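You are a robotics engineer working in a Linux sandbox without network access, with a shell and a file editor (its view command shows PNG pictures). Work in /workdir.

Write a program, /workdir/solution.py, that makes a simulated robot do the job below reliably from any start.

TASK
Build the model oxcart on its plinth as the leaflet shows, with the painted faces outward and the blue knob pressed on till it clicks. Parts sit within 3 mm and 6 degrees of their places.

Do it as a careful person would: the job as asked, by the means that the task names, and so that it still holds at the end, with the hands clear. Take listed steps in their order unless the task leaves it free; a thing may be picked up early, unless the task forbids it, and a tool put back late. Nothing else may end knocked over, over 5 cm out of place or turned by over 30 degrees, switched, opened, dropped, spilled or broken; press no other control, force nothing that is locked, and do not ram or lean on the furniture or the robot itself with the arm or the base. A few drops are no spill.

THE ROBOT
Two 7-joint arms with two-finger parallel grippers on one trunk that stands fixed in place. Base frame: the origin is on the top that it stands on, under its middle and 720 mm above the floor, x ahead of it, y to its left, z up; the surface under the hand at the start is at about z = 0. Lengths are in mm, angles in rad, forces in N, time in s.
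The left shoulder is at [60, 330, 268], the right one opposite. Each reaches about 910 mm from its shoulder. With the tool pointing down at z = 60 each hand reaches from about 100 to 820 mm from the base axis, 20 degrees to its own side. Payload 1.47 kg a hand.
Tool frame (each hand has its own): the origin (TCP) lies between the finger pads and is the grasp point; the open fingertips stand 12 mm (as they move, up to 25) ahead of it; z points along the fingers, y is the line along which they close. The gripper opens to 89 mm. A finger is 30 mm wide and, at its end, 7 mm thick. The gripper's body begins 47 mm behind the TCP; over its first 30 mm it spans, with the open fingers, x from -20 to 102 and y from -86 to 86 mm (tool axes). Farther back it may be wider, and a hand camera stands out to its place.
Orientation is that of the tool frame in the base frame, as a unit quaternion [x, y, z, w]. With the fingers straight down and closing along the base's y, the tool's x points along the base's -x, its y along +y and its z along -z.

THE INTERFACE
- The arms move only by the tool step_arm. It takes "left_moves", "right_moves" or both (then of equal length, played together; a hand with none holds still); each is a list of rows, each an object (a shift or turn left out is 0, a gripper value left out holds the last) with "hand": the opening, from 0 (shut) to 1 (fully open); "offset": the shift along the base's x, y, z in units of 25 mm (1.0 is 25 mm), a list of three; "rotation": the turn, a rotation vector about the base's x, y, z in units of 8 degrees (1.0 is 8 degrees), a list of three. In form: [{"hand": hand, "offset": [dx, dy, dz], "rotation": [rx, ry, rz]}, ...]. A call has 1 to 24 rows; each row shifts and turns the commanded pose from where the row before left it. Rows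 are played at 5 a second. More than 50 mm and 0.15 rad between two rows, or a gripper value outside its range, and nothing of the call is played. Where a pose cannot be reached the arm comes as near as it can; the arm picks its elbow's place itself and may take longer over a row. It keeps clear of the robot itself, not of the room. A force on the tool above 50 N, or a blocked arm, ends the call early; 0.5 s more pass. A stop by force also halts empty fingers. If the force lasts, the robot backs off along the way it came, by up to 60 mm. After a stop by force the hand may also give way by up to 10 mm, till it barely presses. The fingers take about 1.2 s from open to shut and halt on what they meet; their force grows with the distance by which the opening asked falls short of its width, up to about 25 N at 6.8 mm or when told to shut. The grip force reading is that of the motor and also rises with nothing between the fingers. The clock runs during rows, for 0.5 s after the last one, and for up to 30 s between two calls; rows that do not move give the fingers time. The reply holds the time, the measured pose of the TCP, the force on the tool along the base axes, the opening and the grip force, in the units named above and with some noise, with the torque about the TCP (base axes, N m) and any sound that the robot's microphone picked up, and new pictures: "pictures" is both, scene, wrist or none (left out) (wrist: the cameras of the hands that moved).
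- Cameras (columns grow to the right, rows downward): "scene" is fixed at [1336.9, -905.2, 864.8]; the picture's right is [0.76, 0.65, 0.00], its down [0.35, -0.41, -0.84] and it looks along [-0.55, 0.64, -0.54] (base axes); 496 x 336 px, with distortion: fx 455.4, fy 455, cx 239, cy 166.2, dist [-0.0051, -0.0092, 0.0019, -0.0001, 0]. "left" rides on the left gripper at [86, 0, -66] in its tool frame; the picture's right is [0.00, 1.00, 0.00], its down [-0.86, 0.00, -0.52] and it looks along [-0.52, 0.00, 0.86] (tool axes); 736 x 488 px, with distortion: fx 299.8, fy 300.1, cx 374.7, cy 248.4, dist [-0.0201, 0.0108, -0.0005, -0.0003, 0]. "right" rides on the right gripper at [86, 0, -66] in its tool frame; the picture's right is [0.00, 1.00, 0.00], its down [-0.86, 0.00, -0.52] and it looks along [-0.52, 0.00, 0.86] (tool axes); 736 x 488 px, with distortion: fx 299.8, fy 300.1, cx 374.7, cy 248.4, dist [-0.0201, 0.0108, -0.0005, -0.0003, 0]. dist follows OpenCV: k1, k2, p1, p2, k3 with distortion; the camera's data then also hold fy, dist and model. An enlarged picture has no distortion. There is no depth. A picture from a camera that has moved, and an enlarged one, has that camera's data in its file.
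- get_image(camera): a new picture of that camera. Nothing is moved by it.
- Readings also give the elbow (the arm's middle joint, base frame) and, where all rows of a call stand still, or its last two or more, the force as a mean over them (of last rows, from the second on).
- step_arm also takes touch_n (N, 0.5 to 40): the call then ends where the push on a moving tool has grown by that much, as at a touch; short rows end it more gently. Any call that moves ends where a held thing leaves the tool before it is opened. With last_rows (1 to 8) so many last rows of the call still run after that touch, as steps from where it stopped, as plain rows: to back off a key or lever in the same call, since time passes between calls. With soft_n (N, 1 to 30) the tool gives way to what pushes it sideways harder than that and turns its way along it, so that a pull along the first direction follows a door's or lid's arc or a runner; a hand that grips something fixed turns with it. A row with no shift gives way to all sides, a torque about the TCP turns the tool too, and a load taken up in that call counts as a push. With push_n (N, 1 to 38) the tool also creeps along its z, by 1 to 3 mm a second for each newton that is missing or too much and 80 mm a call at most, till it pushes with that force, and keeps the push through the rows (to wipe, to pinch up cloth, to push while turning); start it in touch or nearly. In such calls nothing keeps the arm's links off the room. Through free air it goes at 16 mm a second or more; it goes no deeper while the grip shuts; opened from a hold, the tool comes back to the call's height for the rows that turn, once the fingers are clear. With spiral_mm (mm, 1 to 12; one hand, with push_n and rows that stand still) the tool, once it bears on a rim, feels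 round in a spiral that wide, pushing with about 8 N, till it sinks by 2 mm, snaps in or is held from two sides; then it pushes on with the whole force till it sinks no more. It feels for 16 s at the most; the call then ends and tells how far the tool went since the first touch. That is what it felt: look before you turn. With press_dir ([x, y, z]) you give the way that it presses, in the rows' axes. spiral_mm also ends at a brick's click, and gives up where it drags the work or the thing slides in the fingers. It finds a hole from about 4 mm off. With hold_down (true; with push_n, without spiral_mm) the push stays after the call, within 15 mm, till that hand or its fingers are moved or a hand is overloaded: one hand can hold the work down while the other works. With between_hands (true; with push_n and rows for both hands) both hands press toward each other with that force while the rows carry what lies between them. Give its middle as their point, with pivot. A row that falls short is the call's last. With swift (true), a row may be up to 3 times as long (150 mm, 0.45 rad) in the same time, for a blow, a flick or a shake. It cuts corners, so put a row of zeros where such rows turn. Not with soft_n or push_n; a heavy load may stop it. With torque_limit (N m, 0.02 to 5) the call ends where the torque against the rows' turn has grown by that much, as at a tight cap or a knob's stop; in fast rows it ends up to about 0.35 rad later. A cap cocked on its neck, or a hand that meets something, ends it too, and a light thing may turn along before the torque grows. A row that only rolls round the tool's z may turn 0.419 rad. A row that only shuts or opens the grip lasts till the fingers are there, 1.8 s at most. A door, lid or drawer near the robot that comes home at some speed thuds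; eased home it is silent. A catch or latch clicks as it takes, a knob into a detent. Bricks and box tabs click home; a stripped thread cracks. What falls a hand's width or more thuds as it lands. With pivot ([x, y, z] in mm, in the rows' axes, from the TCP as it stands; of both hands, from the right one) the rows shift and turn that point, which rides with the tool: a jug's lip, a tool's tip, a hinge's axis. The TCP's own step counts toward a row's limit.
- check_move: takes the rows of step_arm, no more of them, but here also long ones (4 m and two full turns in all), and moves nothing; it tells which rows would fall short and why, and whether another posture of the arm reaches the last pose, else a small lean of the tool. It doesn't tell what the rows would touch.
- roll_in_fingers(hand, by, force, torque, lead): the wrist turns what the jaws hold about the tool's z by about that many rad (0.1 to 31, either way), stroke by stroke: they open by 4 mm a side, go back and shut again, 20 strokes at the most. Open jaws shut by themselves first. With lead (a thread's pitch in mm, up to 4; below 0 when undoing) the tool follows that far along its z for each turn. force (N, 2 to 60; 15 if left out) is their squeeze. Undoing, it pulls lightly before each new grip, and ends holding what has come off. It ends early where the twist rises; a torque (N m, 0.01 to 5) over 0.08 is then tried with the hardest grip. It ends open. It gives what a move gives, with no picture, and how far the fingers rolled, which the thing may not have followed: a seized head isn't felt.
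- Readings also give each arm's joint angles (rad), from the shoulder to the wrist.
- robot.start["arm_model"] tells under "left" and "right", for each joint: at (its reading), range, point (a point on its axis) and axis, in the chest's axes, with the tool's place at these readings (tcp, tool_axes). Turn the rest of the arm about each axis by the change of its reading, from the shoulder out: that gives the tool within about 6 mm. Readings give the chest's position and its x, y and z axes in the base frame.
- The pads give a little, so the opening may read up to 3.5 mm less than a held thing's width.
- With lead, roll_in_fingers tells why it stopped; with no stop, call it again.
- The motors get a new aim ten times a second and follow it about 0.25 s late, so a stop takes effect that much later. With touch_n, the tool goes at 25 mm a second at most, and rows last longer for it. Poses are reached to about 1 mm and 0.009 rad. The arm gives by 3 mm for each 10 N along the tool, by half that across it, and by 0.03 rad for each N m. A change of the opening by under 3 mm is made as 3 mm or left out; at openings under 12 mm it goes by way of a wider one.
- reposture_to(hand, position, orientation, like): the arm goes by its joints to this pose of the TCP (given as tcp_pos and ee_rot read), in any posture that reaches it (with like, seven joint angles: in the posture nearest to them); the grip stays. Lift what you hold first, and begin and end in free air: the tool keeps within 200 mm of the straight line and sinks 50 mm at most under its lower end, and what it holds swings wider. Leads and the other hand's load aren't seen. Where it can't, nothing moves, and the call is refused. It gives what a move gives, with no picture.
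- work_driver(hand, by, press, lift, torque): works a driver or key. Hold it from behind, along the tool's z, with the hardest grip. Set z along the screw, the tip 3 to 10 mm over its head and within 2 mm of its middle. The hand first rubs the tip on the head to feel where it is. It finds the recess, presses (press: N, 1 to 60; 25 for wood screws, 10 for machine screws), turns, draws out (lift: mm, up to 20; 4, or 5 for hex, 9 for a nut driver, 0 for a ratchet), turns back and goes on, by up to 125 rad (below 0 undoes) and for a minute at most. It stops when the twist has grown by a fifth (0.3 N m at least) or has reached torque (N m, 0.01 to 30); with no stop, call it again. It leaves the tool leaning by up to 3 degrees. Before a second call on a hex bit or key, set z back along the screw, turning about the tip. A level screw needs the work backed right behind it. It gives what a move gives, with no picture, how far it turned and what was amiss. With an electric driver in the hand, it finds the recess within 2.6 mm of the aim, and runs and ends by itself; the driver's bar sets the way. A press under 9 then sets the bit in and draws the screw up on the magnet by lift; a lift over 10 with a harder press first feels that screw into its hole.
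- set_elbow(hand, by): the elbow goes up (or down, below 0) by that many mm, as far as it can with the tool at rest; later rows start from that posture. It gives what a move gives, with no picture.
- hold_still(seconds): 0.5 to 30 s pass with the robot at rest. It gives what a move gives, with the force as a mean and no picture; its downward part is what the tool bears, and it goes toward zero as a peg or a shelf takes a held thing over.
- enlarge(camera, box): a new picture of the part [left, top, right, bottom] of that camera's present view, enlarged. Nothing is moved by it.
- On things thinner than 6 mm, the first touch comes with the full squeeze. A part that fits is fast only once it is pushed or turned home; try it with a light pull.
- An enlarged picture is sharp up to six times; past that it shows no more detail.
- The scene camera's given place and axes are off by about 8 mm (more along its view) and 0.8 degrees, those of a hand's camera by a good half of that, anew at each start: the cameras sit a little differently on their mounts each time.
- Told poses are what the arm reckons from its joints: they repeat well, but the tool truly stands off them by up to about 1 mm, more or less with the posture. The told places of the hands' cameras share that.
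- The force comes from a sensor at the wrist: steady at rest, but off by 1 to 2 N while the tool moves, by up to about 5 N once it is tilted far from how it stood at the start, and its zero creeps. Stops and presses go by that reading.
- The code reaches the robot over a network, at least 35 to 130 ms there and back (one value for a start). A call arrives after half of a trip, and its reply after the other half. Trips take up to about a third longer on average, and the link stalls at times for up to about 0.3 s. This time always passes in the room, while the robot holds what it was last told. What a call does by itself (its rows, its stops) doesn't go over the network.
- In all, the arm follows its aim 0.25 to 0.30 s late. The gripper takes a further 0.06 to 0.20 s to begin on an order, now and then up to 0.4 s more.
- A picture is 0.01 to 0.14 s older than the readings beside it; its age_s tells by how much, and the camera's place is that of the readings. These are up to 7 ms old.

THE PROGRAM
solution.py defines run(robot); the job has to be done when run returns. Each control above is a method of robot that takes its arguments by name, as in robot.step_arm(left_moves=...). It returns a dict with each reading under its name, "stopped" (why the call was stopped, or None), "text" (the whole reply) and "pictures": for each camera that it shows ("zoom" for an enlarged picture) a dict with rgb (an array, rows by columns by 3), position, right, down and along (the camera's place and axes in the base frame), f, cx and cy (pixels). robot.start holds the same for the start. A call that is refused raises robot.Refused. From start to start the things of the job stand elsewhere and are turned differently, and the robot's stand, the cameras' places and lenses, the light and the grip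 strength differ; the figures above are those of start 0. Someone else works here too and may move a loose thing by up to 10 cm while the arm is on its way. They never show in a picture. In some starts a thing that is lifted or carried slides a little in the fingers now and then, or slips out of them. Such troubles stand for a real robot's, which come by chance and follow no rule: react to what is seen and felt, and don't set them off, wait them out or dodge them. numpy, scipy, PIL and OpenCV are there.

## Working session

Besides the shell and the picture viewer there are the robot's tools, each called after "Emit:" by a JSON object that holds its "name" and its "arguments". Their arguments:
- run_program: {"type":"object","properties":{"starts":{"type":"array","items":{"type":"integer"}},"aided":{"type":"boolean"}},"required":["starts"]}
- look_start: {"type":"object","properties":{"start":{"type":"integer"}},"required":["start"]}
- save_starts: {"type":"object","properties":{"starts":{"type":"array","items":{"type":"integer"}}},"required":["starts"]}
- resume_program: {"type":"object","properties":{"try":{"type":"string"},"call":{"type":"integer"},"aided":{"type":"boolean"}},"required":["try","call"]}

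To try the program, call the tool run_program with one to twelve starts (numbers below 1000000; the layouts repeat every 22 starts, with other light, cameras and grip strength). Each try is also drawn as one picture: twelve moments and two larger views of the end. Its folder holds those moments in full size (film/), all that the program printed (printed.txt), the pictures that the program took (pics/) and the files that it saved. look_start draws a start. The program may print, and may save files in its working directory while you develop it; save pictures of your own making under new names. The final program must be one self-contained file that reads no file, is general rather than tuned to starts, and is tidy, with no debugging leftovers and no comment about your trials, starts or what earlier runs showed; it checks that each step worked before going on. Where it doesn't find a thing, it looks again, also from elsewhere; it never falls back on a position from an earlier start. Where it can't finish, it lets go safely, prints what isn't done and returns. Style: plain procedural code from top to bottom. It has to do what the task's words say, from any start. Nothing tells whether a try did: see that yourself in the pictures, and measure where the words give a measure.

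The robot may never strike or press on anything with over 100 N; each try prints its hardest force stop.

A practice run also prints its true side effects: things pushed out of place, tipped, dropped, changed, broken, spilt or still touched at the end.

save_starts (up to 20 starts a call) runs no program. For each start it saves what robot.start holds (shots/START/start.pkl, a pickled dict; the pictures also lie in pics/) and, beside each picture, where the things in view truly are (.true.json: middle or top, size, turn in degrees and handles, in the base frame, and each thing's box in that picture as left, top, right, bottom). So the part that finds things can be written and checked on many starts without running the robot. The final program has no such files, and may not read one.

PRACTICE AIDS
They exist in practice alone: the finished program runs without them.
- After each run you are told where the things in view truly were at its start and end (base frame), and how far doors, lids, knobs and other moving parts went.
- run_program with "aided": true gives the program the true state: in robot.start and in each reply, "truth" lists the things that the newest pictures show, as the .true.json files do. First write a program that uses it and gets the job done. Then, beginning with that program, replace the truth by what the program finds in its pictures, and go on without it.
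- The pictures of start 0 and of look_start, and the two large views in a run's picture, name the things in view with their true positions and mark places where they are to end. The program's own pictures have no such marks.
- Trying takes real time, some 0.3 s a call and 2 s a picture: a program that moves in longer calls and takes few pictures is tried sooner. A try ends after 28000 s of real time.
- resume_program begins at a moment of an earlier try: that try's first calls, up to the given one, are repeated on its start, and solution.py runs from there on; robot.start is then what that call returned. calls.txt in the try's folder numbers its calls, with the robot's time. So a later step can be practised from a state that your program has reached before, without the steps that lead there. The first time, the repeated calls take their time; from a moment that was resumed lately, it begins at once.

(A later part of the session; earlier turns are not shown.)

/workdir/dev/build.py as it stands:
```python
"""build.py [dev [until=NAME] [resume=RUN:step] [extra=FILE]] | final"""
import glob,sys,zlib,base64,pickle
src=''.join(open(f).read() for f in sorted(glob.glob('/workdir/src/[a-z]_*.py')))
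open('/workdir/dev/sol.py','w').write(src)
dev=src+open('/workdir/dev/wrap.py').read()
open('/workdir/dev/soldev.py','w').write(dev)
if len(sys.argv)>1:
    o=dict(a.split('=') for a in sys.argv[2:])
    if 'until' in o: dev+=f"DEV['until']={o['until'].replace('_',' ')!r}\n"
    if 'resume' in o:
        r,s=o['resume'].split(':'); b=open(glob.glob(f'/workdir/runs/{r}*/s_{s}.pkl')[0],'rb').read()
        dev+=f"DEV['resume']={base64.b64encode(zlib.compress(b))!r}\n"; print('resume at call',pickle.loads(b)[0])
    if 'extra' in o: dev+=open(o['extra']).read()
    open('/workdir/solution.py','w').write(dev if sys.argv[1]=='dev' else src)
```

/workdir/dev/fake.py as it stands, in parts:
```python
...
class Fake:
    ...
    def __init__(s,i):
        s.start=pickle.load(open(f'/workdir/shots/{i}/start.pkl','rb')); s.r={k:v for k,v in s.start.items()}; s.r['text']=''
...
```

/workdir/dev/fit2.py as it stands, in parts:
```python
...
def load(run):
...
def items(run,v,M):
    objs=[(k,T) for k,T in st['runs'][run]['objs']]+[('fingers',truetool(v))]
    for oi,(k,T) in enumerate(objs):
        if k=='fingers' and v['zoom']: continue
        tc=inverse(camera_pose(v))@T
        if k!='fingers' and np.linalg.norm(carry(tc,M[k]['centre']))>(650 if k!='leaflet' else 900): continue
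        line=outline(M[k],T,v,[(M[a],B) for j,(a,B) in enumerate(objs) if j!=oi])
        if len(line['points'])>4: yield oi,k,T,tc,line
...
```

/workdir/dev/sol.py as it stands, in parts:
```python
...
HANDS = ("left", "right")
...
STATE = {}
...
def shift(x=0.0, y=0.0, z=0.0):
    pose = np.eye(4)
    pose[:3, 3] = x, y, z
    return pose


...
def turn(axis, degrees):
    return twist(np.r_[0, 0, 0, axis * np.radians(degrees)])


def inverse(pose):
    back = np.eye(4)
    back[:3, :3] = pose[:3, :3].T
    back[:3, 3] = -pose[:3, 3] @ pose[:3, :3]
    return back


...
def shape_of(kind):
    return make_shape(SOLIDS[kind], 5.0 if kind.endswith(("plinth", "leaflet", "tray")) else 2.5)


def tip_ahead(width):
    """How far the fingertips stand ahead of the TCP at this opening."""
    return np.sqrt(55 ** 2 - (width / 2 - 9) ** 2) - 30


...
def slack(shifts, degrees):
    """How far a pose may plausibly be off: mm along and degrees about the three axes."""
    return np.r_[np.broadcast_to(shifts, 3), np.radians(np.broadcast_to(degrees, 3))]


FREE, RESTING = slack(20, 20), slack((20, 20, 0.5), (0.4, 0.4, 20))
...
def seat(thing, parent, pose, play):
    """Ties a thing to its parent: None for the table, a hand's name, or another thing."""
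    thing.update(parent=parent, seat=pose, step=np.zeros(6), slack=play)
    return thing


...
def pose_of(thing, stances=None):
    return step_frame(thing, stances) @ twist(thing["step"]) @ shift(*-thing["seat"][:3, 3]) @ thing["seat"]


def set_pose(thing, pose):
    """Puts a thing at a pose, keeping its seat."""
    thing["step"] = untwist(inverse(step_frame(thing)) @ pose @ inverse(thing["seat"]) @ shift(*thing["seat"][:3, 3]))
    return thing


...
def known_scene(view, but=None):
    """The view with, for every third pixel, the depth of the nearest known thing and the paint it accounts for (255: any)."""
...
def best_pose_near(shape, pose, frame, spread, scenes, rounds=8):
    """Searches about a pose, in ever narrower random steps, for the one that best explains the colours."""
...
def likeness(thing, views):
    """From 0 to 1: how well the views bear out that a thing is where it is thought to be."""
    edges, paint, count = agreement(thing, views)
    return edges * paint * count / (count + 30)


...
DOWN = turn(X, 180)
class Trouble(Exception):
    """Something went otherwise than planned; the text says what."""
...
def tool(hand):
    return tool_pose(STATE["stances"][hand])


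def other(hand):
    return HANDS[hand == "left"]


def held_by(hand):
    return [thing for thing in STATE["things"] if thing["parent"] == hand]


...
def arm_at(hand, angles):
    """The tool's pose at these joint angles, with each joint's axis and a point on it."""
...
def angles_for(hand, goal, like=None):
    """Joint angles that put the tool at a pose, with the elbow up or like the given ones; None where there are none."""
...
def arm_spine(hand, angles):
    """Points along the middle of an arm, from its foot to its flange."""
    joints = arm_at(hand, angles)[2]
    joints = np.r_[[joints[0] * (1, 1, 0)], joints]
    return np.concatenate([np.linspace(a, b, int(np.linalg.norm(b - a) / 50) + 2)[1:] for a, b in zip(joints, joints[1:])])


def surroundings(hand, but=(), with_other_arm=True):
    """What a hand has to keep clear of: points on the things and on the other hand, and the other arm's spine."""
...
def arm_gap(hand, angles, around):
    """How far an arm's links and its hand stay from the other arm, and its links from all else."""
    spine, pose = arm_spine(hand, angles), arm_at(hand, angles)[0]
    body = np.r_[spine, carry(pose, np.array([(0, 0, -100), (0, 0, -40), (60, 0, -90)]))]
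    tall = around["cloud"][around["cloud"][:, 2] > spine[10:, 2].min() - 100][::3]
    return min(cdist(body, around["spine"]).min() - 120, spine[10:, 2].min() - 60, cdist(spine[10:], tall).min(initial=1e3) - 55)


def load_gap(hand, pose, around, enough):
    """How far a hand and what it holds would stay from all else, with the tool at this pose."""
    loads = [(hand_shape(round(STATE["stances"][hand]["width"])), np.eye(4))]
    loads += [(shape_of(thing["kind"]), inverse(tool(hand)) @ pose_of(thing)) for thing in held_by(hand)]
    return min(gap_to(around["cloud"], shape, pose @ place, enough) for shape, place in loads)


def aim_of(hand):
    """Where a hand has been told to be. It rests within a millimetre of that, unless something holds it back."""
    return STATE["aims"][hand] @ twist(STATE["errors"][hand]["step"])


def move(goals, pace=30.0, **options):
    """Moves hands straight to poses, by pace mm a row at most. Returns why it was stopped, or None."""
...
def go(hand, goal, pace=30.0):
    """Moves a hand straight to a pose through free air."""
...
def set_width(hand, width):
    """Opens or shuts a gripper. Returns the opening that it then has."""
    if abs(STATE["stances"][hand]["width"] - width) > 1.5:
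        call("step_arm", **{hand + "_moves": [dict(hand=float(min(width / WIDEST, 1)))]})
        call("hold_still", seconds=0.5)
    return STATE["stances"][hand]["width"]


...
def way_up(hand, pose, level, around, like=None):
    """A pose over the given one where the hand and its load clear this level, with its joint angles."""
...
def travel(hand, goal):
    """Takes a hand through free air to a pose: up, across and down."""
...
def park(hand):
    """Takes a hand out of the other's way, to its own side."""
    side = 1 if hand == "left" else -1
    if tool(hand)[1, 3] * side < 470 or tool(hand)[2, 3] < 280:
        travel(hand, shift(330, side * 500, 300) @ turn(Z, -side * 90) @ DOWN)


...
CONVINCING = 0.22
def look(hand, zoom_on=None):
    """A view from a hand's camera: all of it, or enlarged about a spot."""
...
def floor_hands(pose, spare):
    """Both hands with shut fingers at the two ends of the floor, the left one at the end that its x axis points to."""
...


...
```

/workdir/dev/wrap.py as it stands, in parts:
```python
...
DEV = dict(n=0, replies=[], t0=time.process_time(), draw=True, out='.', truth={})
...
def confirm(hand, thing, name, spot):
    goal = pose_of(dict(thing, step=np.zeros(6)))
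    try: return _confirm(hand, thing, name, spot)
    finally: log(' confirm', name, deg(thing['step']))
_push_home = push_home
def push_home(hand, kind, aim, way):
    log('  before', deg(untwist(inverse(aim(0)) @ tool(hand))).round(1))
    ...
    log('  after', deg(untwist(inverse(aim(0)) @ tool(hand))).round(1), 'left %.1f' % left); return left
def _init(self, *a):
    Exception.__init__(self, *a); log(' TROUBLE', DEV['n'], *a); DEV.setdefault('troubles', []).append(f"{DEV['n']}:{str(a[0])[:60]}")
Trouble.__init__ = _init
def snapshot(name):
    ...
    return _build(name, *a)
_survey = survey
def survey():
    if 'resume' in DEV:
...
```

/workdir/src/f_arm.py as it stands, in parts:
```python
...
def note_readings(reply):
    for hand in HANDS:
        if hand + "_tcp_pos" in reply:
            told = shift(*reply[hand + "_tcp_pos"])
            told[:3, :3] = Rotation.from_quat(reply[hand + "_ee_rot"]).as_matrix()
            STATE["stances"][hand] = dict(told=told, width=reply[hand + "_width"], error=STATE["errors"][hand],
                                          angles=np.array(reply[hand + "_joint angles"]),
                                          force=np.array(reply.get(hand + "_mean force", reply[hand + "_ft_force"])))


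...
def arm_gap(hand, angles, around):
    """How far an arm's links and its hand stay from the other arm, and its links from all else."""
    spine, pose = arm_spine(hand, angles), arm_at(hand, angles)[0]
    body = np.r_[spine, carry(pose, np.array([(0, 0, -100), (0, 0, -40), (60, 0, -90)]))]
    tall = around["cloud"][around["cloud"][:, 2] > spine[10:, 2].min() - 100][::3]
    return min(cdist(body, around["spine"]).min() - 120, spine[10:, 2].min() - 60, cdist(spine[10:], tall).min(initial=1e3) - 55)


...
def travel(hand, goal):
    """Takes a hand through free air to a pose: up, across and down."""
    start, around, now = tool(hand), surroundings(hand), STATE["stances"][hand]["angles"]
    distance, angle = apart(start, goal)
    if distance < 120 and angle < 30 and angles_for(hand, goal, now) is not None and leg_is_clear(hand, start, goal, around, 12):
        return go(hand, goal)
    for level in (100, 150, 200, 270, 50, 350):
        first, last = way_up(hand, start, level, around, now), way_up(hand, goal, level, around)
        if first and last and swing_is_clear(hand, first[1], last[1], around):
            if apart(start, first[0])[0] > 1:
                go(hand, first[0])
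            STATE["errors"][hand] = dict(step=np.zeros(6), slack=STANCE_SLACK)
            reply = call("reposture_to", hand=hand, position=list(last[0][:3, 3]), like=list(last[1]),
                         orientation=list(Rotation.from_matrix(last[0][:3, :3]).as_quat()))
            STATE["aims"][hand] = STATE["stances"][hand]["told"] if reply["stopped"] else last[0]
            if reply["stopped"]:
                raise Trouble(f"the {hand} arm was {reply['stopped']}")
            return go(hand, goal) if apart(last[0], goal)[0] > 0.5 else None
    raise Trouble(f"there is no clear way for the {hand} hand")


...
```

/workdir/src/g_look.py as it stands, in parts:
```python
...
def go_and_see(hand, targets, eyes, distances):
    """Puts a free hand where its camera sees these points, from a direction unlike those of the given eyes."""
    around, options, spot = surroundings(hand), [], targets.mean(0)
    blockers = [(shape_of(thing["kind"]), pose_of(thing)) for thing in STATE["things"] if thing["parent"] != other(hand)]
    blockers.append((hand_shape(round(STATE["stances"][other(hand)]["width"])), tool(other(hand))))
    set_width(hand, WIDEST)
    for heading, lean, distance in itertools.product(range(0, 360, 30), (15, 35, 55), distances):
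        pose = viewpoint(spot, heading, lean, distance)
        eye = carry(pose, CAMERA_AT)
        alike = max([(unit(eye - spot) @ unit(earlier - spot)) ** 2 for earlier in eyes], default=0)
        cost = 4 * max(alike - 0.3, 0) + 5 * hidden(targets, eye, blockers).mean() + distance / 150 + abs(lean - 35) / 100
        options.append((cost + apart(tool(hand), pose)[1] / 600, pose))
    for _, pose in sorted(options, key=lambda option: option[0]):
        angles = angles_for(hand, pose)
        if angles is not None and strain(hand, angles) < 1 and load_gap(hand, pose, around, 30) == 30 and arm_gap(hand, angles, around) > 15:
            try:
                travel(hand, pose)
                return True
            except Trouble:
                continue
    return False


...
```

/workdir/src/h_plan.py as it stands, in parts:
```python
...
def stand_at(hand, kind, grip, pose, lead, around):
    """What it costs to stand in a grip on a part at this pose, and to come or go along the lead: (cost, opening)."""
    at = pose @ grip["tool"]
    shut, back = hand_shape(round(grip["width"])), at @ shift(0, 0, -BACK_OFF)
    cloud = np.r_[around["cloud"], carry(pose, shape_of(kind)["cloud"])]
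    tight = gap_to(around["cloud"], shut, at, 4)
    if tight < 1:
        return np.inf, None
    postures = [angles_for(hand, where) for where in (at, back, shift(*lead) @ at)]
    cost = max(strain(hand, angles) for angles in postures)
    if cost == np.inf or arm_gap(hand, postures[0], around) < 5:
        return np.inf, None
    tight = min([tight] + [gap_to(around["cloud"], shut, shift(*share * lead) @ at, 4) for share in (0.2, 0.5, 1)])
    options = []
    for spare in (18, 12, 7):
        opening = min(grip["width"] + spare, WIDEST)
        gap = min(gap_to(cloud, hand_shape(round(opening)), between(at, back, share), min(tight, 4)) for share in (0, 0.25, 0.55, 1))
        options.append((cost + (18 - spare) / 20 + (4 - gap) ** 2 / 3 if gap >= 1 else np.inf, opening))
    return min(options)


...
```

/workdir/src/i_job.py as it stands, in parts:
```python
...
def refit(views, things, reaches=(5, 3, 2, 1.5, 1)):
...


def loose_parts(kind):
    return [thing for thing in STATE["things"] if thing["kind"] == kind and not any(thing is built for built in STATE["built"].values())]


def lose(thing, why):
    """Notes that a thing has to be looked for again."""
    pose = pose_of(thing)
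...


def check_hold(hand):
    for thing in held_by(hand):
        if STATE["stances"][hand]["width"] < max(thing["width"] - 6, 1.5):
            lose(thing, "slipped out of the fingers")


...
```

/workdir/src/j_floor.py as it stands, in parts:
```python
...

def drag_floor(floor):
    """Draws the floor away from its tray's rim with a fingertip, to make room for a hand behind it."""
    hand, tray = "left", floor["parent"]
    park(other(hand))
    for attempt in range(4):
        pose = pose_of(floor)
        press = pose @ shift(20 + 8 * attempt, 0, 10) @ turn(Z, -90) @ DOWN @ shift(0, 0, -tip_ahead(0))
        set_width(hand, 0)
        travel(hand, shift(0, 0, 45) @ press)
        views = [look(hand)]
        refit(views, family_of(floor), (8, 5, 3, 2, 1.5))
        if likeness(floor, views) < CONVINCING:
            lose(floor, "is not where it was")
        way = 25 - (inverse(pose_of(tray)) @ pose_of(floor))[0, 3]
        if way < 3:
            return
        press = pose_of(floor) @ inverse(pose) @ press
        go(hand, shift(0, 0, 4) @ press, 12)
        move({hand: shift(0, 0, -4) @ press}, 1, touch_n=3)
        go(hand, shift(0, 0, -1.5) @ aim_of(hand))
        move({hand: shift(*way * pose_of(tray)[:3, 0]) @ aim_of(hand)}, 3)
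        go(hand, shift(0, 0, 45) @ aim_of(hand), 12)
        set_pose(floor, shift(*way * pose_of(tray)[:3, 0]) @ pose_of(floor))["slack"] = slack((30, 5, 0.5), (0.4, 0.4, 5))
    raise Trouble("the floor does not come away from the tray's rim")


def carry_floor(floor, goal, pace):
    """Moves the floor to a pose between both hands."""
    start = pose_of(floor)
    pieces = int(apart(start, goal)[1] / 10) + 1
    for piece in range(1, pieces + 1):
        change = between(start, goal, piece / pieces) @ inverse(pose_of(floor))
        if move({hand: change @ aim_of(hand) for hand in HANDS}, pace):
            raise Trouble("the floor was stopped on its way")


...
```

View /tmp/m.png

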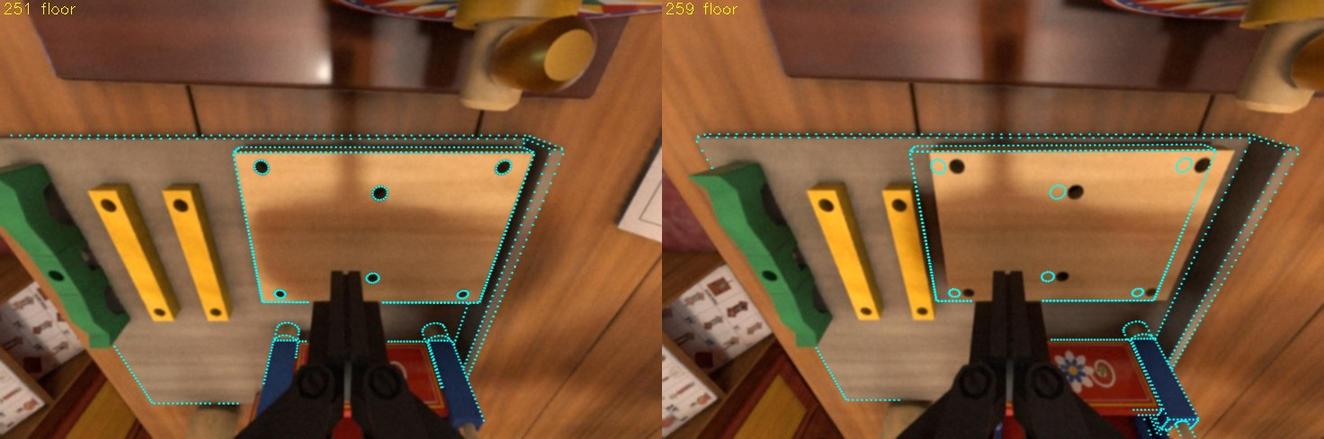

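```bash
cd /workdir; cat dev/e5.py dev/e6.py | cut -c1-200; for r in 011_start0 012_start0; do echo == $r; head -70 runs/$r/printed.txt | cut -c1-170; done
```

```text
def tr(r, name):
    for t in r.get('truth') or []:
        if name in t['name']: return t
def show(tag, r):
    t = tr(r, 'floor')
    print(tag, (r['stopped'] or '')[:70], 'L', np.array(S['left_tcp_pos']), np.array(S['left_ft_force']), 'R', np.array(S['right_tcp_pos']), np.array(S['right_ft_force']), t and (t['centre'], t['yaw']
def both(dl, dr, n=1, still=1, **kw):
    z = [dict(offset=[0, 0, 0])] * still
    return upd(S['robot'].step_arm(left_moves=[dict(offset=list(np.array(dl) / 25 / n))] * n + z, right_moves=[dict(offset=list(np.array(dr) / 25 / n))] * n + z, **kw))
def run(robot):
    init(robot)
    f = tr(robot.start, 'floor'); c = np.array(f['centre'], float); yaw = (f['yaw']) % 180 - 90
    print(c, yaw)
    ex = rz(yaw)[:, 0]
    repo('right', [380, -300, 330], down(-90))
    repo('left', c + [0, 0, 70], down(yaw + 180))
    grip('left', 0)
    move('left', c + [0, 0, 37], down(yaw + 180))
    r = play('left', [dict(offset=[0, 0, -1.5 / 25])] * 14, touch_n=3, pictures='both'); show('touch', r)
    r = upd(robot.hold_still(seconds=0.5)); show('hold', r)
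    r = play('left', [dict(offset=[0, 0, -2.5 / 25])] + [dict(offset=[0, 0, 0])] * 2); show('press', r)
    for _ in range(2):
        r = play('left', [dict(offset=list(ex * 4 / 25))] * 3 + [dict(offset=[0, 0, 0])] * 2, pictures='both'); show('drag', r)
    r = play('left', [dict(offset=[0, 0, 1.5])] * 2, pictures='both'); show('up', r)
    grip('right', 0)
    f = tr(r, 'floor'); c = np.array(f['centre'], float); yaw = (f['yaw']) % 180 - 90; ex = rz(yaw)[:, 0]
    tip = np.array([0, 0, 24.3])
    Rl, Rr = rz(yaw) @ ry(3) @ down(90), rz(yaw) @ ry(-3) @ down(-90)
    pl = c + ex * 85.5 + [0, 0, 0] - Rl @ tip; pr = c - ex * 85 + [0, 0, -1] - Rr @ tip
    repo('left', pl + [0, 0, 90], Rl)
    repo('right', [400, -50, 300], down(-90))
    repo('right', pr + [0, 0, 120], Rr)
    move('left', pl + [0, 0, 20], Rl, step=20); move('right', pr + [0, 0, 20], Rr, step=20)
    move('left', pl, Rl, step=5); move('right', pr, Rr, step=5)
    r = both([0, 0, 0], [0, 0, 0], pictures='both'); show('down', r)
    try:
        r = both([0, 0, 0], [0, 0, 0], still=8, between_hands=True, push_n=12, pictures='both'); show('squeeze', r)
        r = both([0, 0, 0], [0, 0, 0], still=3); show('after', r)
        r = both([0, 0, 100], [0, 0, 100], n=8, between_hands=True, push_n=12, pictures='both'); show('lift', r)
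        r = both([0, -150, 0], [0, -150, 0], n=8, pictures='both'); show('carry', r)
        r = both([0, 150, 0], [0, 150, 0], n=8, between_hands=True, push_n=12, pictures='both'); show('carry', r)
        r = both([0, 0, -90], [0, 0, -90], n=8, pictures='both'); show('lower', r)
        r = both([0, 0, -15], [0, 0, -15], n=10, touch_n=4, pictures='both'); show('lower', r)
    except robot.Refused as e:
        print('REF', e)
    r = both(ex * 6, -ex * 6); r = both([0, 0, 80], [0, 0, 80], n=4, pictures='both'); show('end', r)
    save()
def run(robot):
    import builtins
    init(robot)
    f = [t for t in robot.start['truth'] if 'plinth' in t['name']][0]; c = np.array(f['centre'], float); yaw = f['yaw'] - 90
    ex, ey = rz(yaw)[:, 0], rz(yaw)[:, 1]; c[2] = 0
    face = c + ex * 89.7 + [0, 0, 66.3]
    repo('right', [380, -300, 330], down(-90))
    R = down(yaw + 90); out = []
    repo('left', face + ex * 30 + [0, 0, 60], R); grip('left', 0)
    for side, depths in ((0, (3, 5, 7, 9, 11, 13, 16, 20, 25, 30, 36, 42, 48)), (22.5, (4, 9, 16, 25, 36, 48))):
        last = 8
        for d in depths:
            p = face + ex * (last + 9) + ey * side + [0, 0, 24.3 - d]
            play('left', rows_to('left', p, R) + [dict(offset=[0, 0, 0])] * 2)
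            r = play('left', [dict(offset=list(-ex / 25))] * 14, touch_n=1.5)
            q = pose('left')[0] - face; last = q @ ex
            out.append((side, round(24.3 - q[2], 1), round(last, 1), bool(r['stopped'])))
            play('left', [dict(offset=list(ex * 9 / 25))])
        play('left', [dict(offset=[0, 0, 1.2])] * 2)
    print(out)
== 011_start0
== 012_start0
```

```bash
cd /workdir; cat dev/truth.py | head -30; ls shots; python - <<'E'
import json,glob
for s in range(20):
    T={}
    for f in glob.glob(f'/workdir/shots/{s}/pics/*.true.json'):
        d=json.load(open(f)); 
        for t in (d if isinstance(d,list) else d.get('things',d.get('truth'))): T[t['name'],tuple(t.get('centre',t.get('top')))]=t
    print(s,' '.join(f"{n.split()[-1][:5]}({c[0]:.0f},{c[1]:.0f},{t.get('yaw',0):.0f})" for (n,c),t in sorted(T.items()) if any(k in n for k in('floor','plinth','chassis'))))
E
```

```text
import json,glob,pickle,numpy as np
def truth(i):
    T={}
    for f in glob.glob(f'/workdir/shots/{i}/pics/*.true.json'):
        for t in json.load(open(f))['things']:
            T[(t['name'],tuple(t['centre']))]=t
    return [T[k] for k in sorted(T)]
if __name__=='__main__':
  for i in range(20):
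    s=pickle.load(open(f'/workdir/shots/{i}/start.pkl','rb'))
    print('==',i,s['left_tcp_pos'],s['right_tcp_pos'],s['chest position'],[round(s['pictures'][c]['f']) for c in ('scene','left','right')], s['pictures']['scene']['position'])
    line=''
    for t in truth(i):
        c=t['centre']
        line+=f"{t['name'].split()[-1]}({c[0]:.0f},{c[1]:.0f},{c[2]:.0f},y{t['yaw']:.0f}"+(f",T{t['tilt']}" if t['tilt'] not in (0,) and 'wheel' not in t['name'] else '')+") "
    print(line)
0
1
10
11
12
13
14
15
16
17
18
19
2
3
4
5
6
7
8
9
0 floor(447,161,90) plint(472,-18,88) chass(488,-289,92)
1 floor(437,130,90) plint(490,-78,92) chass(477,-354,86)
2 floor(426,125,87) plint(482,-70,90) chass(479,-351,87)
3 floor(428,123,89) plint(512,-65,-90) chass(465,-330,91)
4 floor(437,180,90) plint(490,-15,90) chass(485,-271,90)
5 floor(437,130,90) plint(469,-59,92) chass(485,-345,90)
6 floor(437,130,90) plint(461,-70,92) chass(486,-344,90)
7 floor(437,180,90) plint(476,-12,84) chass(490,-303,85)
8 floor(425,112,89) plint(486,-81,90) chass(467,-348,87)
9 floor(422,124,88) plint(470,-89,90) chass(485,-345,90)
10 floor(437,130,90) plint(477,-85,91) chass(489,-353,87)
11 floor(437,130,90) plint(476,-54,85) chass(485,-345,90)
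12 floor(432,177,91) plint(475,-26,89) chass(485,-295,90)
13 floor(443,178,90) plint(468,-18,-89) chass(476,-312,84)
14 floor(437,130,90) plint(479,-61,85) chass(493,-337,91)
15 floor(437,180,90) plint(485,3,92) chass(485,-295,90)
16 floor(437,130,90) plint(480,-66,86) chass(483,-344,88)
17 floor(437,180,90) plint(490,-15,90) chass(482,-299,89)
18 floor(437,180,90) plint(492,-24,90) chass(484,-311,82)
19 floor(437,180,90) plint(477,-12,94) chass(480,-306,92)
```

```bash
cd /workdir; python - <<'E'
import re
p='src/j_floor.py'; s=open(p).read()
a=s.index('def drag_floor'); b=s.index('def carry_floor')
s=s[:a]+'''def drag_floor(floor):
    """Draws the floor away from its tray's rim with a fingertip, to make room for a hand behind it."""
    hand, tray = "left", next(thing for thing in STATE["things"] if thing["kind"] == "body_tray")
    park(other(hand))
    set_width(hand, 0)
    for attempt in range(5):
        in_tray = (inverse(pose_of(tray)) @ pose_of(floor))[:3, 3]
        press = pose_of(tray) @ shift(31 + max(in_tray[0], 0) * 0.7, in_tray[1], 26) @ turn(Z, -90) @ DOWN @ shift(0, 0, -tip_ahead(0))
        travel(hand, shift(0, 0, 45) @ press)
        views = [look(hand)]
        spot_again(floor, views, slack((8, 2, 0.3), (0.3, 0.3, 2)))
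        refit(views, [tray, floor])
        if likeness(floor, views) < CONVINCING:
            lose(floor, "is not where it was")
        in_tray = (inverse(pose_of(tray)) @ pose_of(floor))[:3, 3]
        if in_tray[0] > 22 or np.abs(in_tray - (0, 0, 16)).max() > 40:
            return
        way = shift(*(25 - in_tray[0]) * pose_of(tray)[:3, 0])
        go(hand, shift(0, 0, 4) @ press, 12)
        move({hand: shift(0, 0, -4) @ press}, 1, touch_n=3)
        go(hand, shift(0, 0, -3 - attempt) @ aim_of(hand))
        move({hand: way @ aim_of(hand)}, 3)
        go(hand, shift(0, 0, 45) @ aim_of(hand), 12)
        seat(floor, None, way @ pose_of(floor), RESTING)
    raise Trouble("the floor does not come away from the tray's rim")


'''+s[b:]
open(p,'w').write(s)
p='src/i_job.py'; s=open(p).read()
s=s.replace('''def loose_parts(kind):''','''def spot_again(thing, views, spread, frame=None):
    """Searches the views for a thing that may have shifted by the spread, in the given frame or its own."""
    pose, scenes = pose_of(thing), [known_scene(view, thing) for view in views]
    set_pose(thing, best_pose_near(shape_of(thing["kind"]), pose, pose if frame is None else frame, spread, scenes)[1])


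def loose_parts(kind):''')
s=s.replace('''    for thing in held_by(hand):
        if STATE["stances"][hand]["width"] < max(thing["width"] - 6, 1.5):''','''    for thing in held_by(hand):
        if thing["width"] and STATE["stances"][hand]["width"] < max(thing["width"] - 6, 1.5):''')
open(p,'w').write(s)
p='dev/wrap.py'; s=open(p).read()
s=s.replace('''_survey = survey
''','''_begin = begin
def begin(robot):
    if 'resume' in DEV: STATE['robot'] = robot
    else: _begin(robot)
_survey = survey
''')
open(p,'w').write(s)
E
cd dev; python build.py dev resume=013:floor until=front_gate
```

```text
resume at call 244
```

Emit:
{"name": "resume_program", "arguments": {"try": "013_start0", "call": 244}}

```text
start 0: the program ran to its end; ended at 459 s after 24 calls; force stops 0; side effects: none; picture: runs/014_start0/film.png
truly, at the start (base frame, mm): dark plinth middle [472.0, -18.0, 37.0], turned 88.0 degrees; red chassis middle [488.0, -289.0, 40.0], turned 92.0 degrees; painted wheel middle [513.0, -373.0, 63.0], turned -178.0 degrees; brass linchpin middle [664.0, -118.0, 21.0], turned -145.0 degrees; painted wheel middle [507.0, -202.0, 63.0], turned 2.0 degrees; brass linchpin middle [678.0, -12.0, 21.0], turned -22.0 degrees; cart floor middle [447.0, 161.0, 21.0], turned 90.0 degrees; painted cart side middle [450.0, 268.0, 50.0], turned -90.0 degrees; painted cart side middle [450.0, 313.0, 50.0], turned 90.0 degrees; painted end gate middle [414.0, 363.0, 37.0], turned -180.0 degrees; painted end gate middle [514.0, 364.0, 37.0], turned -180.0 degrees; little coffee sack middle [454.0, 473.0, 37.0], turned -59.0 degrees; little coffee sack middle [603.0, 411.0, 40.0], turned -154.0 degrees; yellow tie bar middle [561.0, 186.0, 14.0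], turned 90.0 degrees; yellow tie bar middle [603.0, 186.0, 14.0], turned 90.0 degrees; green yoke middle [648.0, 186.0, 20.0], turned 90.0 degrees
truly, at the end (base frame, mm): dark plinth middle [472.0, -18.0, 37.0], turned 88.0 degrees; red chassis middle [510.0, -21.0, 85.0], turned 88.0 degrees; painted wheel middle [419.0, -83.0, 71.0], turned 178.0 degrees; brass linchpin middle [419.0, -104.0, 81.0], turned 178.0 degrees; painted wheel middle [425.0, 49.0, 71.0], turned -3.0 degrees; brass linchpin middle [426.0, 69.0, 80.0], turned -14.0 degrees; cart floor middle [470.0, 160.0, 21.0], turned 88.0 degrees; painted cart side middle [450.0, 268.0, 50.0], turned -90.0 degrees; painted cart side middle [450.0, 313.0, 50.0], turned 90.0 degrees; painted end gate middle [514.0, 364.0, 37.0], turned -180.0 degrees; little coffee sack middle [454.0, 473.0, 37.0], turned -59.0 degrees; little coffee sack middle [603.0, 411.0, 40.0], turned -154.0 degrees; yellow tie bar middle [561.0, 186.0, 14.0], turned 90.0 degrees; yellow tie bar middle [603.0, 186.0, 14.0], turned 90.0 degrees; green yoke middle [648.0, 186.0, 20.0], turned 90.0 degrees; blue knob middle [483.0, -519.0, 11.0], turned 173.0 degrees
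Not done: there is no clear way for the right hand
built 5 calls 268 cpu 4 264:there is no clear way for the right hand 268:there is no clear way for the right hand
```

```bash
cd /workdir; cut -c1-200 runs/014_start0/log.txt; ls runs/014_start0 runs/014_start0/film
```

```text
== floor call 244 cpu 0
   245 repo r[ 329.8 -500.2  300.3   89.8    0.1] w59.7 F[ 0.8 -0.2  0. ] 
   246 step1 l[418.2 -82.9 401.2  89.9   4.9] w0.0 F[ 0.4  0.7 -0.6] 
   247 hold l[418.2 -82.9 401.2  89.9   4.9] w0.0 F[ 0.4  0.7 -0.6] 
   248 repo l[478.1 160.6 124.7 -89.6   0.1] w0.0 F[ 0.3  0.6 -0.1] 
   249 step1 l[478.5 160.8  95.1 -89.5   0.1] w0.0 F[ 0.6  0.8 -0.1] 
   250 hold l[478.3 160.8  95.3 -89.5   0.1] w0.0 F[ 0.5  0.7 -0.2] 
  fit [251] body_tray[ 0.1  0.1 -0.1 -0.1 -0.  -0. ][  0.96   0.75 181.  ] floor[-0.   0.4 -0.3  0.9  0.4 -0.5][  0.99   0.46 474.  ]
   252 step4 l[477.9 160.9  54.2 -89.5   0.1] w0.0 F[ 0.6  0.6 -0.2] 
   253 step9 touch_n=3 l[478.  161.   50.3 -89.6   0.1] w0.0 F[0.5 0.8 0.3] stopped in row 7 (left as w
   254 step1 l[478.2 160.9  50.2 -89.5   0.2] w0.0 F[-2.1  1.6  6.6] 
   255 step1 l[479.1 160.5  50.1 -89.8   0.3] w0.0 F[-3.7  2.7 12.3] 
   256 step9 l[503.7 159.4  49.3 -90.2   0.4] w0.0 F[-2.2 -0.2 10. ] 
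   257 step4 l[503.3 161.1  89.6 -90.    0.5] w0.0 F[ 0.4  0.6 -0.3] 
   258 step1 l[504.1 160.2  94.5 -90.    0.7] w0.0 F[ 0.5  0.9 -0.3] 
   259 step1 l[494.9 160.2  93.9 -90.    0.7] w0.0 F[ 0.4  0.8 -0.3] 
   260 hold l[495.4 160.4  94.2 -90.    0.7] w0.0 F[ 0.5  0.8 -0.3] 
  fit [261] body_tray[ 0.  -0.   0.1  0.   0.   0. ][  0.98   0.74 193.  ] floor[-0.3 -0.3  0.3  0.2  0.2 -0.6][  0.99   0.46 472.  ]
   262 step3 l[556.9 157.6  83.3 -92.4   3.6] w0.0 F[ 0.4  0.4 -0.2] 
   263 step1 r[ 330.  -500.1  300.1   89.8    0.1] w0.0 F[ 0.7 -0.2 -0.2] 
   264 hold r[ 330.  -500.1  300.1   89.8    0.1] w0.0 F[ 0.7 -0.2 -0.1] 
 TROUBLE 264 there is no clear way for the right hand
   265 step3 l[493.9 160.7  95.  -89.7   0.4] w0.0 F[0.5 0.6 0.1] 
   266 hold l[494.2 160.8  94.5 -89.7   0.5] w0.0 F[ 0.4  0.7 -0.2] 
  fit [267] body_tray[-0.   0.  -0.1 -0.   0.  -0. ][  0.97   0.79 195.  ] floor[ 0.5 -0.4  0.   0.1  0.3 -0.1][  0.99   0.44 474.  ]
   268 step3 l[556.3 157.   83.2 -92.2   3.5] w0.0 F[ 0.4  0.6 -0.4] 
 TROUBLE 268 there is no clear way for the right hand
runs/014_start0:
calls.txt
film
film.png
log.txt
o0251.jpg
o0261.jpg
o0267.jpg
pics
printed.txt
replies.pkl
s_floor.pkl
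solution.py

runs/014_start0/film:
00_0s.png
01_24s.png
02_51s.png
03_70s.png
04_116s.png
05_142s.png
06_182s.png
07_219s.png
08_259s.png
09_334s.png
10_413s.png
11_459s.png
```

```bash
cd /workdir/dev; python - <<'E'
s=open('wrap.py').read()
s=s.replace("    finally:\n        pickle.dump((DEV['n'] - len","    finally:\n        snapshot('end')\n        pickle.dump((DEV['n'] - len")
s=s.replace("def _init(self, *a):\n    Exception.__init__(self, *a); ","def _init(self, *a):\n    Exception.__init__(self, *a); len(DEV.get('troubles', [])) < 6 and snapshot('t%d' % DEV['n']); ")
open('wrap.py','w').write(s)
open('ld.py','w').write('''import pickle,glob,numpy as np,sol
from sol import *
np.set_printoptions(precision=2,suppress=True,linewidth=200)
def load(run,name):
    n,st=pickle.load(open(glob.glob(f'/workdir/runs/{run}*/s_{name}.pkl')[0],'rb')); STATE.update(st); return n
def brief(P): return np.r_[P[:3, 3], np.degrees(np.arctan2(P[1, 0], P[0, 0])), np.degrees(np.arccos(np.clip(abs(P[2, 2]), 0, 1)))].round(1)
def put(hand,pose,width=None):
    s=STATE['stances'][hand]; STATE['stances'][hand]=dict(s,told=pose,angles=angles_for(hand,pose),width=s['width'] if width is None else width); STATE['aims'][hand]=pose
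''')
E
cat > /tmp/a.py <<'E'
from ld import *
load('014','floor')
f=[t for t in STATE['things'] if t['kind']=='floor'][0]
for y in (-40,0,20):
  set_pose(f,shift(23,y,0)@pose_of(f)); P=pose_of(f)
  for lift in (0,40,130):
    H=floor_hands(shift(0,0,lift)@P,2)
    for h in HANDS: put(h,H[h],0)
    print(y,lift,[ (round(arm_gap(h,STATE['stances'][h]['angles'],surroundings(h))), round(load_gap(h,H[h],surroundings(h),50))) for h in HANDS], cdist(*[arm_spine(h,STATE['stances'][h]['angles']) for h in HANDS]).min().round())
  set_pose(f,shift(-23,-y,0)@pose_of(f))
print(STATE['arms']['left']['point'])
E
PYTHONPATH=. OMP_NUM_THREADS=1 python /tmp/a.py
```

```text
Traceback (most recent call last):
  File "/tmp/a.py", line 1, in <module>
    from ld import *
  File "/workdir/dev/ld.py", line 1, in <module>
    import pickle,glob,numpy as np,sol
  File "/workdir/dev/sol.py", line 10, in <module>
    import cv2
ModuleNotFoundError: No module named 'cv2'
```

```bash
cd /workdir/dev; echo $PYTHONPATH; cat > /workdir/dev/py <<'E'
#!/bin/bash
PYTHONPATH=/workdir/dev:$PYTHONPATH OMP_NUM_THREADS=1 exec python "$@"
E
chmod +x py; ./py /tmp/a.py
```

```text
-40 0 [(14, 0), (33, 2)] 153.0
-40 40 [(7, 35), (31, 26)] 151.0
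-40 130 [(-7, 50), (19, 49)] 139.0
0 0 [(11, 0), (30, 2)] 150.0
0 40 [(-2, 35), (25, 30)] 145.0
0 130 [(-13, 50), (12, 50)] 132.0
20 0 [(9, 0), (27, 2)] 147.0
20 40 [(3, 35), (21, 30)] 141.0
20 130 [(-15, 50), (9, 50)] 129.0
[[60.0, 330.0, 0.0], [60.0, 330.0, 0.0], [15.9, 508.8, 227.9], [60.0, 491.3, 250.2], [356.1, 309.3, 300.7], [356.1, 309.3, 300.7], [416.3, 263.1, 203.7]]
```

```bash
cd /workdir; sed -i 's/around\["spine"\]).min() - 120/around["spine"]).min() - 100/' src/f_arm.py; sed -i 's/arm_gap(hand, angles, around) > 15/arm_gap(hand, angles, around) > 30/' src/g_look.py; sed -i 's/arm_gap(hand, postures\[0\], around) < 5/arm_gap(hand, postures[0], around) < 15/' src/h_plan.py; sed -i 's/        go(hand, shift(0, 0, -3 - attempt) @ aim_of(hand))/        move({hand: shift(0, 0, -3 - attempt) @ aim_of(hand)})/' src/j_floor.py; cd dev;  python build.py dev resume=013:floor until=front_gate
```

```text
resume at call 244
```

Emit:
{"name": "resume_program", "arguments": {"try": "013_start0", "call": 244}}

```text
start 0: the program ran to its end; ended at 458 s after 22 calls; force stops 0; side effects: none; picture: runs/015_start0/film.png
truly, at the start (base frame, mm): dark plinth middle [472.0, -18.0, 37.0], turned 88.0 degrees; red chassis middle [488.0, -289.0, 40.0], turned 92.0 degrees; painted wheel middle [513.0, -373.0, 63.0], turned -178.0 degrees; brass linchpin middle [664.0, -118.0, 21.0], turned -145.0 degrees; painted wheel middle [507.0, -202.0, 63.0], turned 2.0 degrees; brass linchpin middle [678.0, -12.0, 21.0], turned -22.0 degrees; cart floor middle [447.0, 161.0, 21.0], turned 90.0 degrees; painted cart side middle [450.0, 268.0, 50.0], turned -90.0 degrees; painted cart side middle [450.0, 313.0, 50.0], turned 90.0 degrees; painted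 end gate middle [414.0, 363.0, 37.0], turned -180.0 degrees; painted end gate middle [514.0, 364.0, 37.0], turned -180.0 degrees; little coffee sack middle [454.0, 473.0, 37.0], turned -59.0 degrees; little coffee sack middle [603.0, 411.0, 40.0], turned -154.0 degrees; yellow tie bar middle [561.0, 186.0, 14.0], turned 90.0 degrees; yellow tie bar middle [603.0, 186.0, 14.0], turned 90.0 degrees; green yoke middle [648.0, 186.0, 20.0], turned 90.0 degrees
truly, at the end (base frame, mm): dark plinth middle [472.0, -18.0, 37.0], turned 88.0 degrees; red chassis middle [510.0, -21.0, 85.0], turned 88.0 degrees; painted wheel middle [419.0, -83.0, 71.0], turned 178.0 degrees; brass linchpin middle [419.0, -104.0, 81.0], turned 178.0 degrees; painted wheel middle [425.0, 49.0, 71.0], turned -3.0 degrees; brass linchpin middle [426.0, 69.0, 80.0], turned -14.0 degrees; cart floor middle [470.0, 160.0, 21.0], turned 90.0 degrees; painted cart side middle [450.0, 268.0, 50.0], turned -90.0 degrees; painted cart side middle [450.0, 313.0, 50.0], turned 90.0 degrees; painted end gate middle [514.0, 364.0, 37.0], turned -180.0 degrees; little coffee sack middle [454.0, 473.0, 37.0], turned -59.0 degrees; little coffee sack middle [603.0, 411.0, 40.0], turned -154.0 degrees; yellow tie bar middle [561.0, 186.0, 14.0], turned 90.0 degrees; yellow tie bar middle [603.0, 186.0, 14.0], turned 90.0 degrees; green yoke middle [648.0, 186.0, 20.0], turned 90.0 degrees; blue knob middle [483.0, -519.0, 11.0], turned 173.0 degrees
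Not done: there is no clear way for the right hand
built 5 calls 266 cpu 4 262:there is no clear way for the right hand 266:there is no clear way for the right hand
```

```bash
cd /workdir; cut -c1-200 runs/015_start0/log.txt | tail -n +12
```

```text
   255 step9 l[502.8 159.5  49.6 -89.8   0.2] w0.0 F[-1.1  0.8  4.8] 
   256 step4 l[502.7 160.6  91.7 -89.8   0.2] w0.0 F[ 0.5  0.8 -0.4] 
   257 step1 l[495.3 161.   94.5 -89.8   0.1] w0.0 F[ 0.4  0.6 -0.3] 
   258 hold l[495.3 161.   94.5 -89.8   0.1] w0.0 F[ 0.5  0.6 -0.3] 
  fit [259] body_tray[-0.1  0.  -0.  -0.  -0.   0. ][  0.98   0.79 192.  ] floor[ 0.4 -0.2  0.3  0.2 -0.1 -0.5][  0.96   0.53 472.  ]
   260 step3 l[556.8 160.9  83.3 -89.8   3.1] w0.0 F[ 0.4  0.6 -0.1] 
   261 step1 r[ 330.1 -499.8  299.7   89.8    0.2] w0.0 F[ 0.7 -0.2 -0.1] 
   262 hold r[ 330.1 -499.7  299.7   89.8    0.2] w0.0 F[ 0.7 -0.2 -0.1] 
 TROUBLE 262 there is no clear way for the right hand
   263 step3 l[493.9 159.9  94.5 -89.7   0. ] w0.0 F[ 0.5  0.7 -0.2] 
   264 hold l[494.4 160.2  94.2 -89.7   0.2] w0.0 F[ 0.6  0.8 -0.3] 
  fit [265] body_tray[ 0.4 -0.1 -0.   0.   0.   0. ][  0.97   0.8  192.  ] floor[-0.7 -0.   0.5  0.4  0.  -0.5][  0.98   0.54 474.  ]
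   266 step3 l[556.6 160.2  82.8 -89.7   3.4] w0.0 F[ 0.5  0.7 -0.2] 
 TROUBLE 266 there is no clear way for the right hand
```

```bash
cd /workdir/dev; cat > /tmp/a.py <<'E'
from ld import *
load('015','t262')
f=[t for t in STATE['things'] if t['kind']=='floor'][0]
hand='right'; goal=shift(0,0,40)@floor_hands(pose_of(f),2)[hand]
start, around, now = tool(hand), surroundings(hand), STATE["stances"][hand]["angles"]
for level in (100,150,200,270):
    first, last = way_up(hand, start, level, around, now), way_up(hand, goal, level, around)
    print(level, first and first[1], last and last[1])
    if first and last: print([(round(load_gap(hand, arm_at(hand, a)[0], around, 40)), round(arm_gap(hand, a, around))) for a in np.linspace(first[1],last[1],14)])
E
./py /tmp/a.py
```

```text
100 [-0.58 -0.55  0.01  2.34  0.01  1.35 -2.13] [ 1.    0.48  0.    1.71 -0.05  0.93 -0.55]
[(40, 375), (40, 382), (40, 382), (40, 375), (40, 367), (40, 336), (40, 279), (40, 218), (40, 155), (40, 91), (19, 33), (18, -2), (22, 13), (40, 21)]
150 [-0.58 -0.55  0.01  2.34  0.01  1.35 -2.13] [ 1.    0.42  0.    1.65 -0.05  1.05 -0.55]
[(40, 375), (40, 382), (40, 388), (40, 385), (40, 380), (40, 339), (40, 284), (40, 224), (40, 162), (40, 99), (23, 37), (26, -9), (26, -12), (40, -11)]
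200 [-0.58 -0.55  0.01  2.34  0.01  1.35 -2.13] [ 1.    0.38  0.    1.56 -0.04  1.17 -0.56]
[(40, 375), (40, 382), (40, 388), (40, 393), (40, 393), (40, 342), (40, 288), (40, 230), (40, 170), (40, 107), (27, 44), (38, -11), (40, -43), (40, -31)]
270 [-0.58 -0.55  0.01  2.34  0.01  1.35 -2.13] [ 1.    0.37  0.    1.38 -0.04  1.37 -0.57]
[(40, 375), (40, 382), (40, 387), (40, 392), (40, 396), (40, 347), (40, 295), (40, 239), (40, 180), (40, 120), (40, 60), (40, 2), (40, -53), (40, -78)]
```

```bash
cd /workdir; python - <<'E'
p='src/j_floor.py'; s=open(p).read()
s=s.replace('''    for hand in HANDS:
        set_width(hand, 0)
        travel(hand, shift(0, 0, 40) @ floor_hands(pose_of(floor), 2)[hand])
''','''    for hand, height in (("left", 190), ("right", 40), ("left", 40)):
        set_width(hand, 0)
        travel(hand, shift(0, 0, height) @ floor_hands(pose_of(floor), 2)[hand])
''')
open(p,'w').write(s)
p='src/f_arm.py'; s=open(p).read()
s=s.replace("if distance < 120 and angle < 30","if distance < 180 and angle < 30")
open(p,'w').write(s)
E
cd dev;  python build.py dev resume=013:floor until=front_gate
```

```text
resume at call 244
```

Emit:
{"name": "resume_program", "arguments": {"try": "013_start0", "call": 244}}

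```text
start 0: the program ran to its end; ended at 462 s after 22 calls; force stops 0; side effects: none; picture: runs/016_start0/film.png
truly, at the start (base frame, mm): dark plinth middle [472.0, -18.0, 37.0], turned 88.0 degrees; red chassis middle [488.0, -289.0, 40.0], turned 92.0 degrees; painted wheel middle [513.0, -373.0, 63.0], turned -178.0 degrees; brass linchpin middle [664.0, -118.0, 21.0], turned -145.0 degrees; painted wheel middle [507.0, -202.0, 63.0], turned 2.0 degrees; brass linchpin middle [678.0, -12.0, 21.0], turned -22.0 degrees; cart floor middle [447.0, 161.0, 21.0], turned 90.0 degrees; painted cart side middle [450.0, 268.0, 50.0], turned -90.0 degrees; painted cart side middle [450.0, 313.0, 50.0], turned 90.0 degrees; painted end gate middle [414.0, 363.0, 37.0], turned -180.0 degrees; painted end gate middle [514.0, 364.0, 37.0], turned -180.0 degrees; little coffee sack middle [454.0, 473.0, 37.0], turned -59.0 degrees; little coffee sack middle [603.0, 411.0, 40.0], turned -154.0 degrees; yellow tie bar middle [561.0, 186.0, 14.0], turned 90.0 degrees; yellow tie bar middle [603.0, 186.0, 14.0], turned 90.0 degrees; green yoke middle [648.0, 186.0, 20.0], turned 90.0 degrees
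truly, at the end (base frame, mm): dark plinth middle [472.0, -18.0, 37.0], turned 88.0 degrees; red chassis middle [510.0, -21.0, 85.0], turned 88.0 degrees; painted wheel middle [419.0, -83.0, 71.0], turned 178.0 degrees; brass linchpin middle [419.0, -104.0, 81.0], turned 178.0 degrees; painted wheel middle [425.0, 49.0, 71.0], turned -3.0 degrees; brass linchpin middle [426.0, 69.0, 80.0], turned -14.0 degrees; cart floor middle [469.0, 159.0, 21.0], turned 90.0 degrees; painted cart side middle [450.0, 268.0, 50.0], turned -90.0 degrees; painted cart side middle [450.0, 313.0, 50.0], turned 90.0 degrees; painted end gate middle [414.0, 363.0, 37.0], turned -180.0 degrees; painted end gate middle [514.0, 364.0, 37.0], turned -180.0 degrees; little coffee sack middle [454.0, 473.0, 37.0], turned -59.0 degrees; little coffee sack middle [603.0, 411.0, 40.0], turned -154.0 degrees; yellow tie bar middle [561.0, 186.0, 14.0], turned 90.0 degrees; yellow tie bar middle [603.0, 186.0, 14.0], turned 90.0 degrees; green yoke middle [648.0, 186.0, 20.0], turned 90.0 degrees
Not done: there is no clear way for the right hand
built 5 calls 266 cpu 4 262:there is no clear way for the right hand 266:there is no clear way for the right hand
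```

```bash
cd /workdir; cut -c1-200 runs/016_start0/log.txt | tail -n +17 | grep -v ' hold ' | head -120
```

```text
   260 step6 l[554.4 159.5 232.9 -89.8   3.3] w0.0 F[ 0.7  0.5 -0.3] 
   261 step1 r[ 330.1 -499.7  299.7   89.8    0.2] w0.0 F[ 0.7 -0.2 -0.1] 
 TROUBLE 262 there is no clear way for the right hand
   263 step6 l[493.4 159.4  93.9 -89.8   0.1] w0.0 F[ 0.3  0.6 -0.3] 
  fit [265] body_tray[ 0.2  0.2 -0.  -0.   0.   0. ][  0.98   0.82 194.  ] floor[-0.5  0.1  0.5  0.4 -0.1 -0.6][  0.99   0.45 474.  ]
   266 step6 l[554.6 159.6 232.9 -89.8   3. ] w0.0 F[ 0.5  0.9 -0.4] 
 TROUBLE 266 there is no clear way for the right hand
```

```bash
cd /workdir/dev; sed -i "s/load('015'/load('016'/" /tmp/a.py; ./py /tmp/a.py; cat fake.py
```

```text
100 [-0.58 -0.55  0.01  2.34  0.01  1.35 -2.13] [ 1.    0.47  0.    1.72 -0.05  0.92 -0.54]
[(40, 375), (40, 382), (40, 382), (40, 375), (40, 367), (40, 321), (40, 263), (40, 203), (40, 141), (14, 78), (21, 26), (20, 23), (22, 33), (40, 74)]
150 [-0.58 -0.55  0.01  2.34  0.01  1.35 -2.13] [ 1.    0.42  0.    1.65 -0.05  1.04 -0.55]
[(40, 375), (40, 382), (40, 388), (40, 384), (40, 373), (40, 321), (40, 265), (40, 207), (40, 149), (10, 92), (14, 44), (20, 30), (26, 34), (40, 61)]
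200 [-0.58 -0.55  0.01  2.34  0.01  1.35 -2.13] [ 1.    0.38  0.    1.57 -0.04  1.17 -0.55]
[(40, 375), (40, 382), (40, 388), (40, 393), (40, 373), (40, 321), (40, 265), (40, 207), (40, 148), (14, 90), (10, 43), (20, 25), (25, 36), (40, 30)]
270 [-0.58 -0.55  0.01  2.34  0.01  1.35 -2.13] [ 1.    0.36  0.    1.39 -0.04  1.37 -0.56]
[(40, 375), (40, 381), (40, 387), (40, 392), (40, 374), (40, 322), (40, 267), (40, 209), (40, 150), (40, 92), (9, 37), (21, 5), (26, 6), (40, -16)]
"""kinematic stand-in robot for dry runs of the motion code"""
import os; os.system('python /workdir/dev/build.py')
import soldev as S, pickle, numpy as np
from scipy.spatial.transform import Rotation as R
class Fake:
    class Refused(Exception): pass
    def __init__(s,i):
        s.start=pickle.load(open(f'/workdir/shots/{i}/start.pkl','rb')); s.r={k:v for k,v in s.start.items()}; s.r['text']=''
    def pose(s,h):
        T=S.shift(*s.r[h+'_tcp_pos']); T[:3,:3]=R.from_quat(s.r[h+'_ee_rot']).as_matrix(); return T
    def put(s,h,T,q):
        s.r[h+'_tcp_pos']=list(T[:3,3]); s.r[h+'_ee_rot']=list(R.from_matrix(T[:3,:3]).as_quat())
        a=S.angles_for(h,T,np.array(q)); 
        if a is None: print('NO IK',h,T[:3,3])
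        else: s.r[h+'_joint angles']=list(a)
    def step_arm(s,**k):
        for h in S.HANDS:
            for row in k.get(h+'_moves',[]):
                T=s.pose(h); T[:3,3]+=25*np.array(row.get('offset',[0,0,0])); T[:3,:3]=R.from_rotvec(np.radians(8)*np.array(row.get('rotation',[0,0,0]))).as_matrix()@T[:3,:3]
                s.put(h,T,s.r[h+'_joint angles'])
                if 'hand' in row: s.r[h+'_width']=max(row['hand']*88.8,S.DEV.get('w',0) if row['hand']==0 else 0)
        return dict(s.r)
    def reposture_to(s,hand,position,orientation,like):
        T=S.shift(*position); T[:3,:3]=R.from_quat(orientation).as_matrix(); s.put(hand,T,like); return dict(s.r)
    def hold_still(s,seconds): return dict(s.r)
    def get_image(s,camera): return dict(s.r)
```

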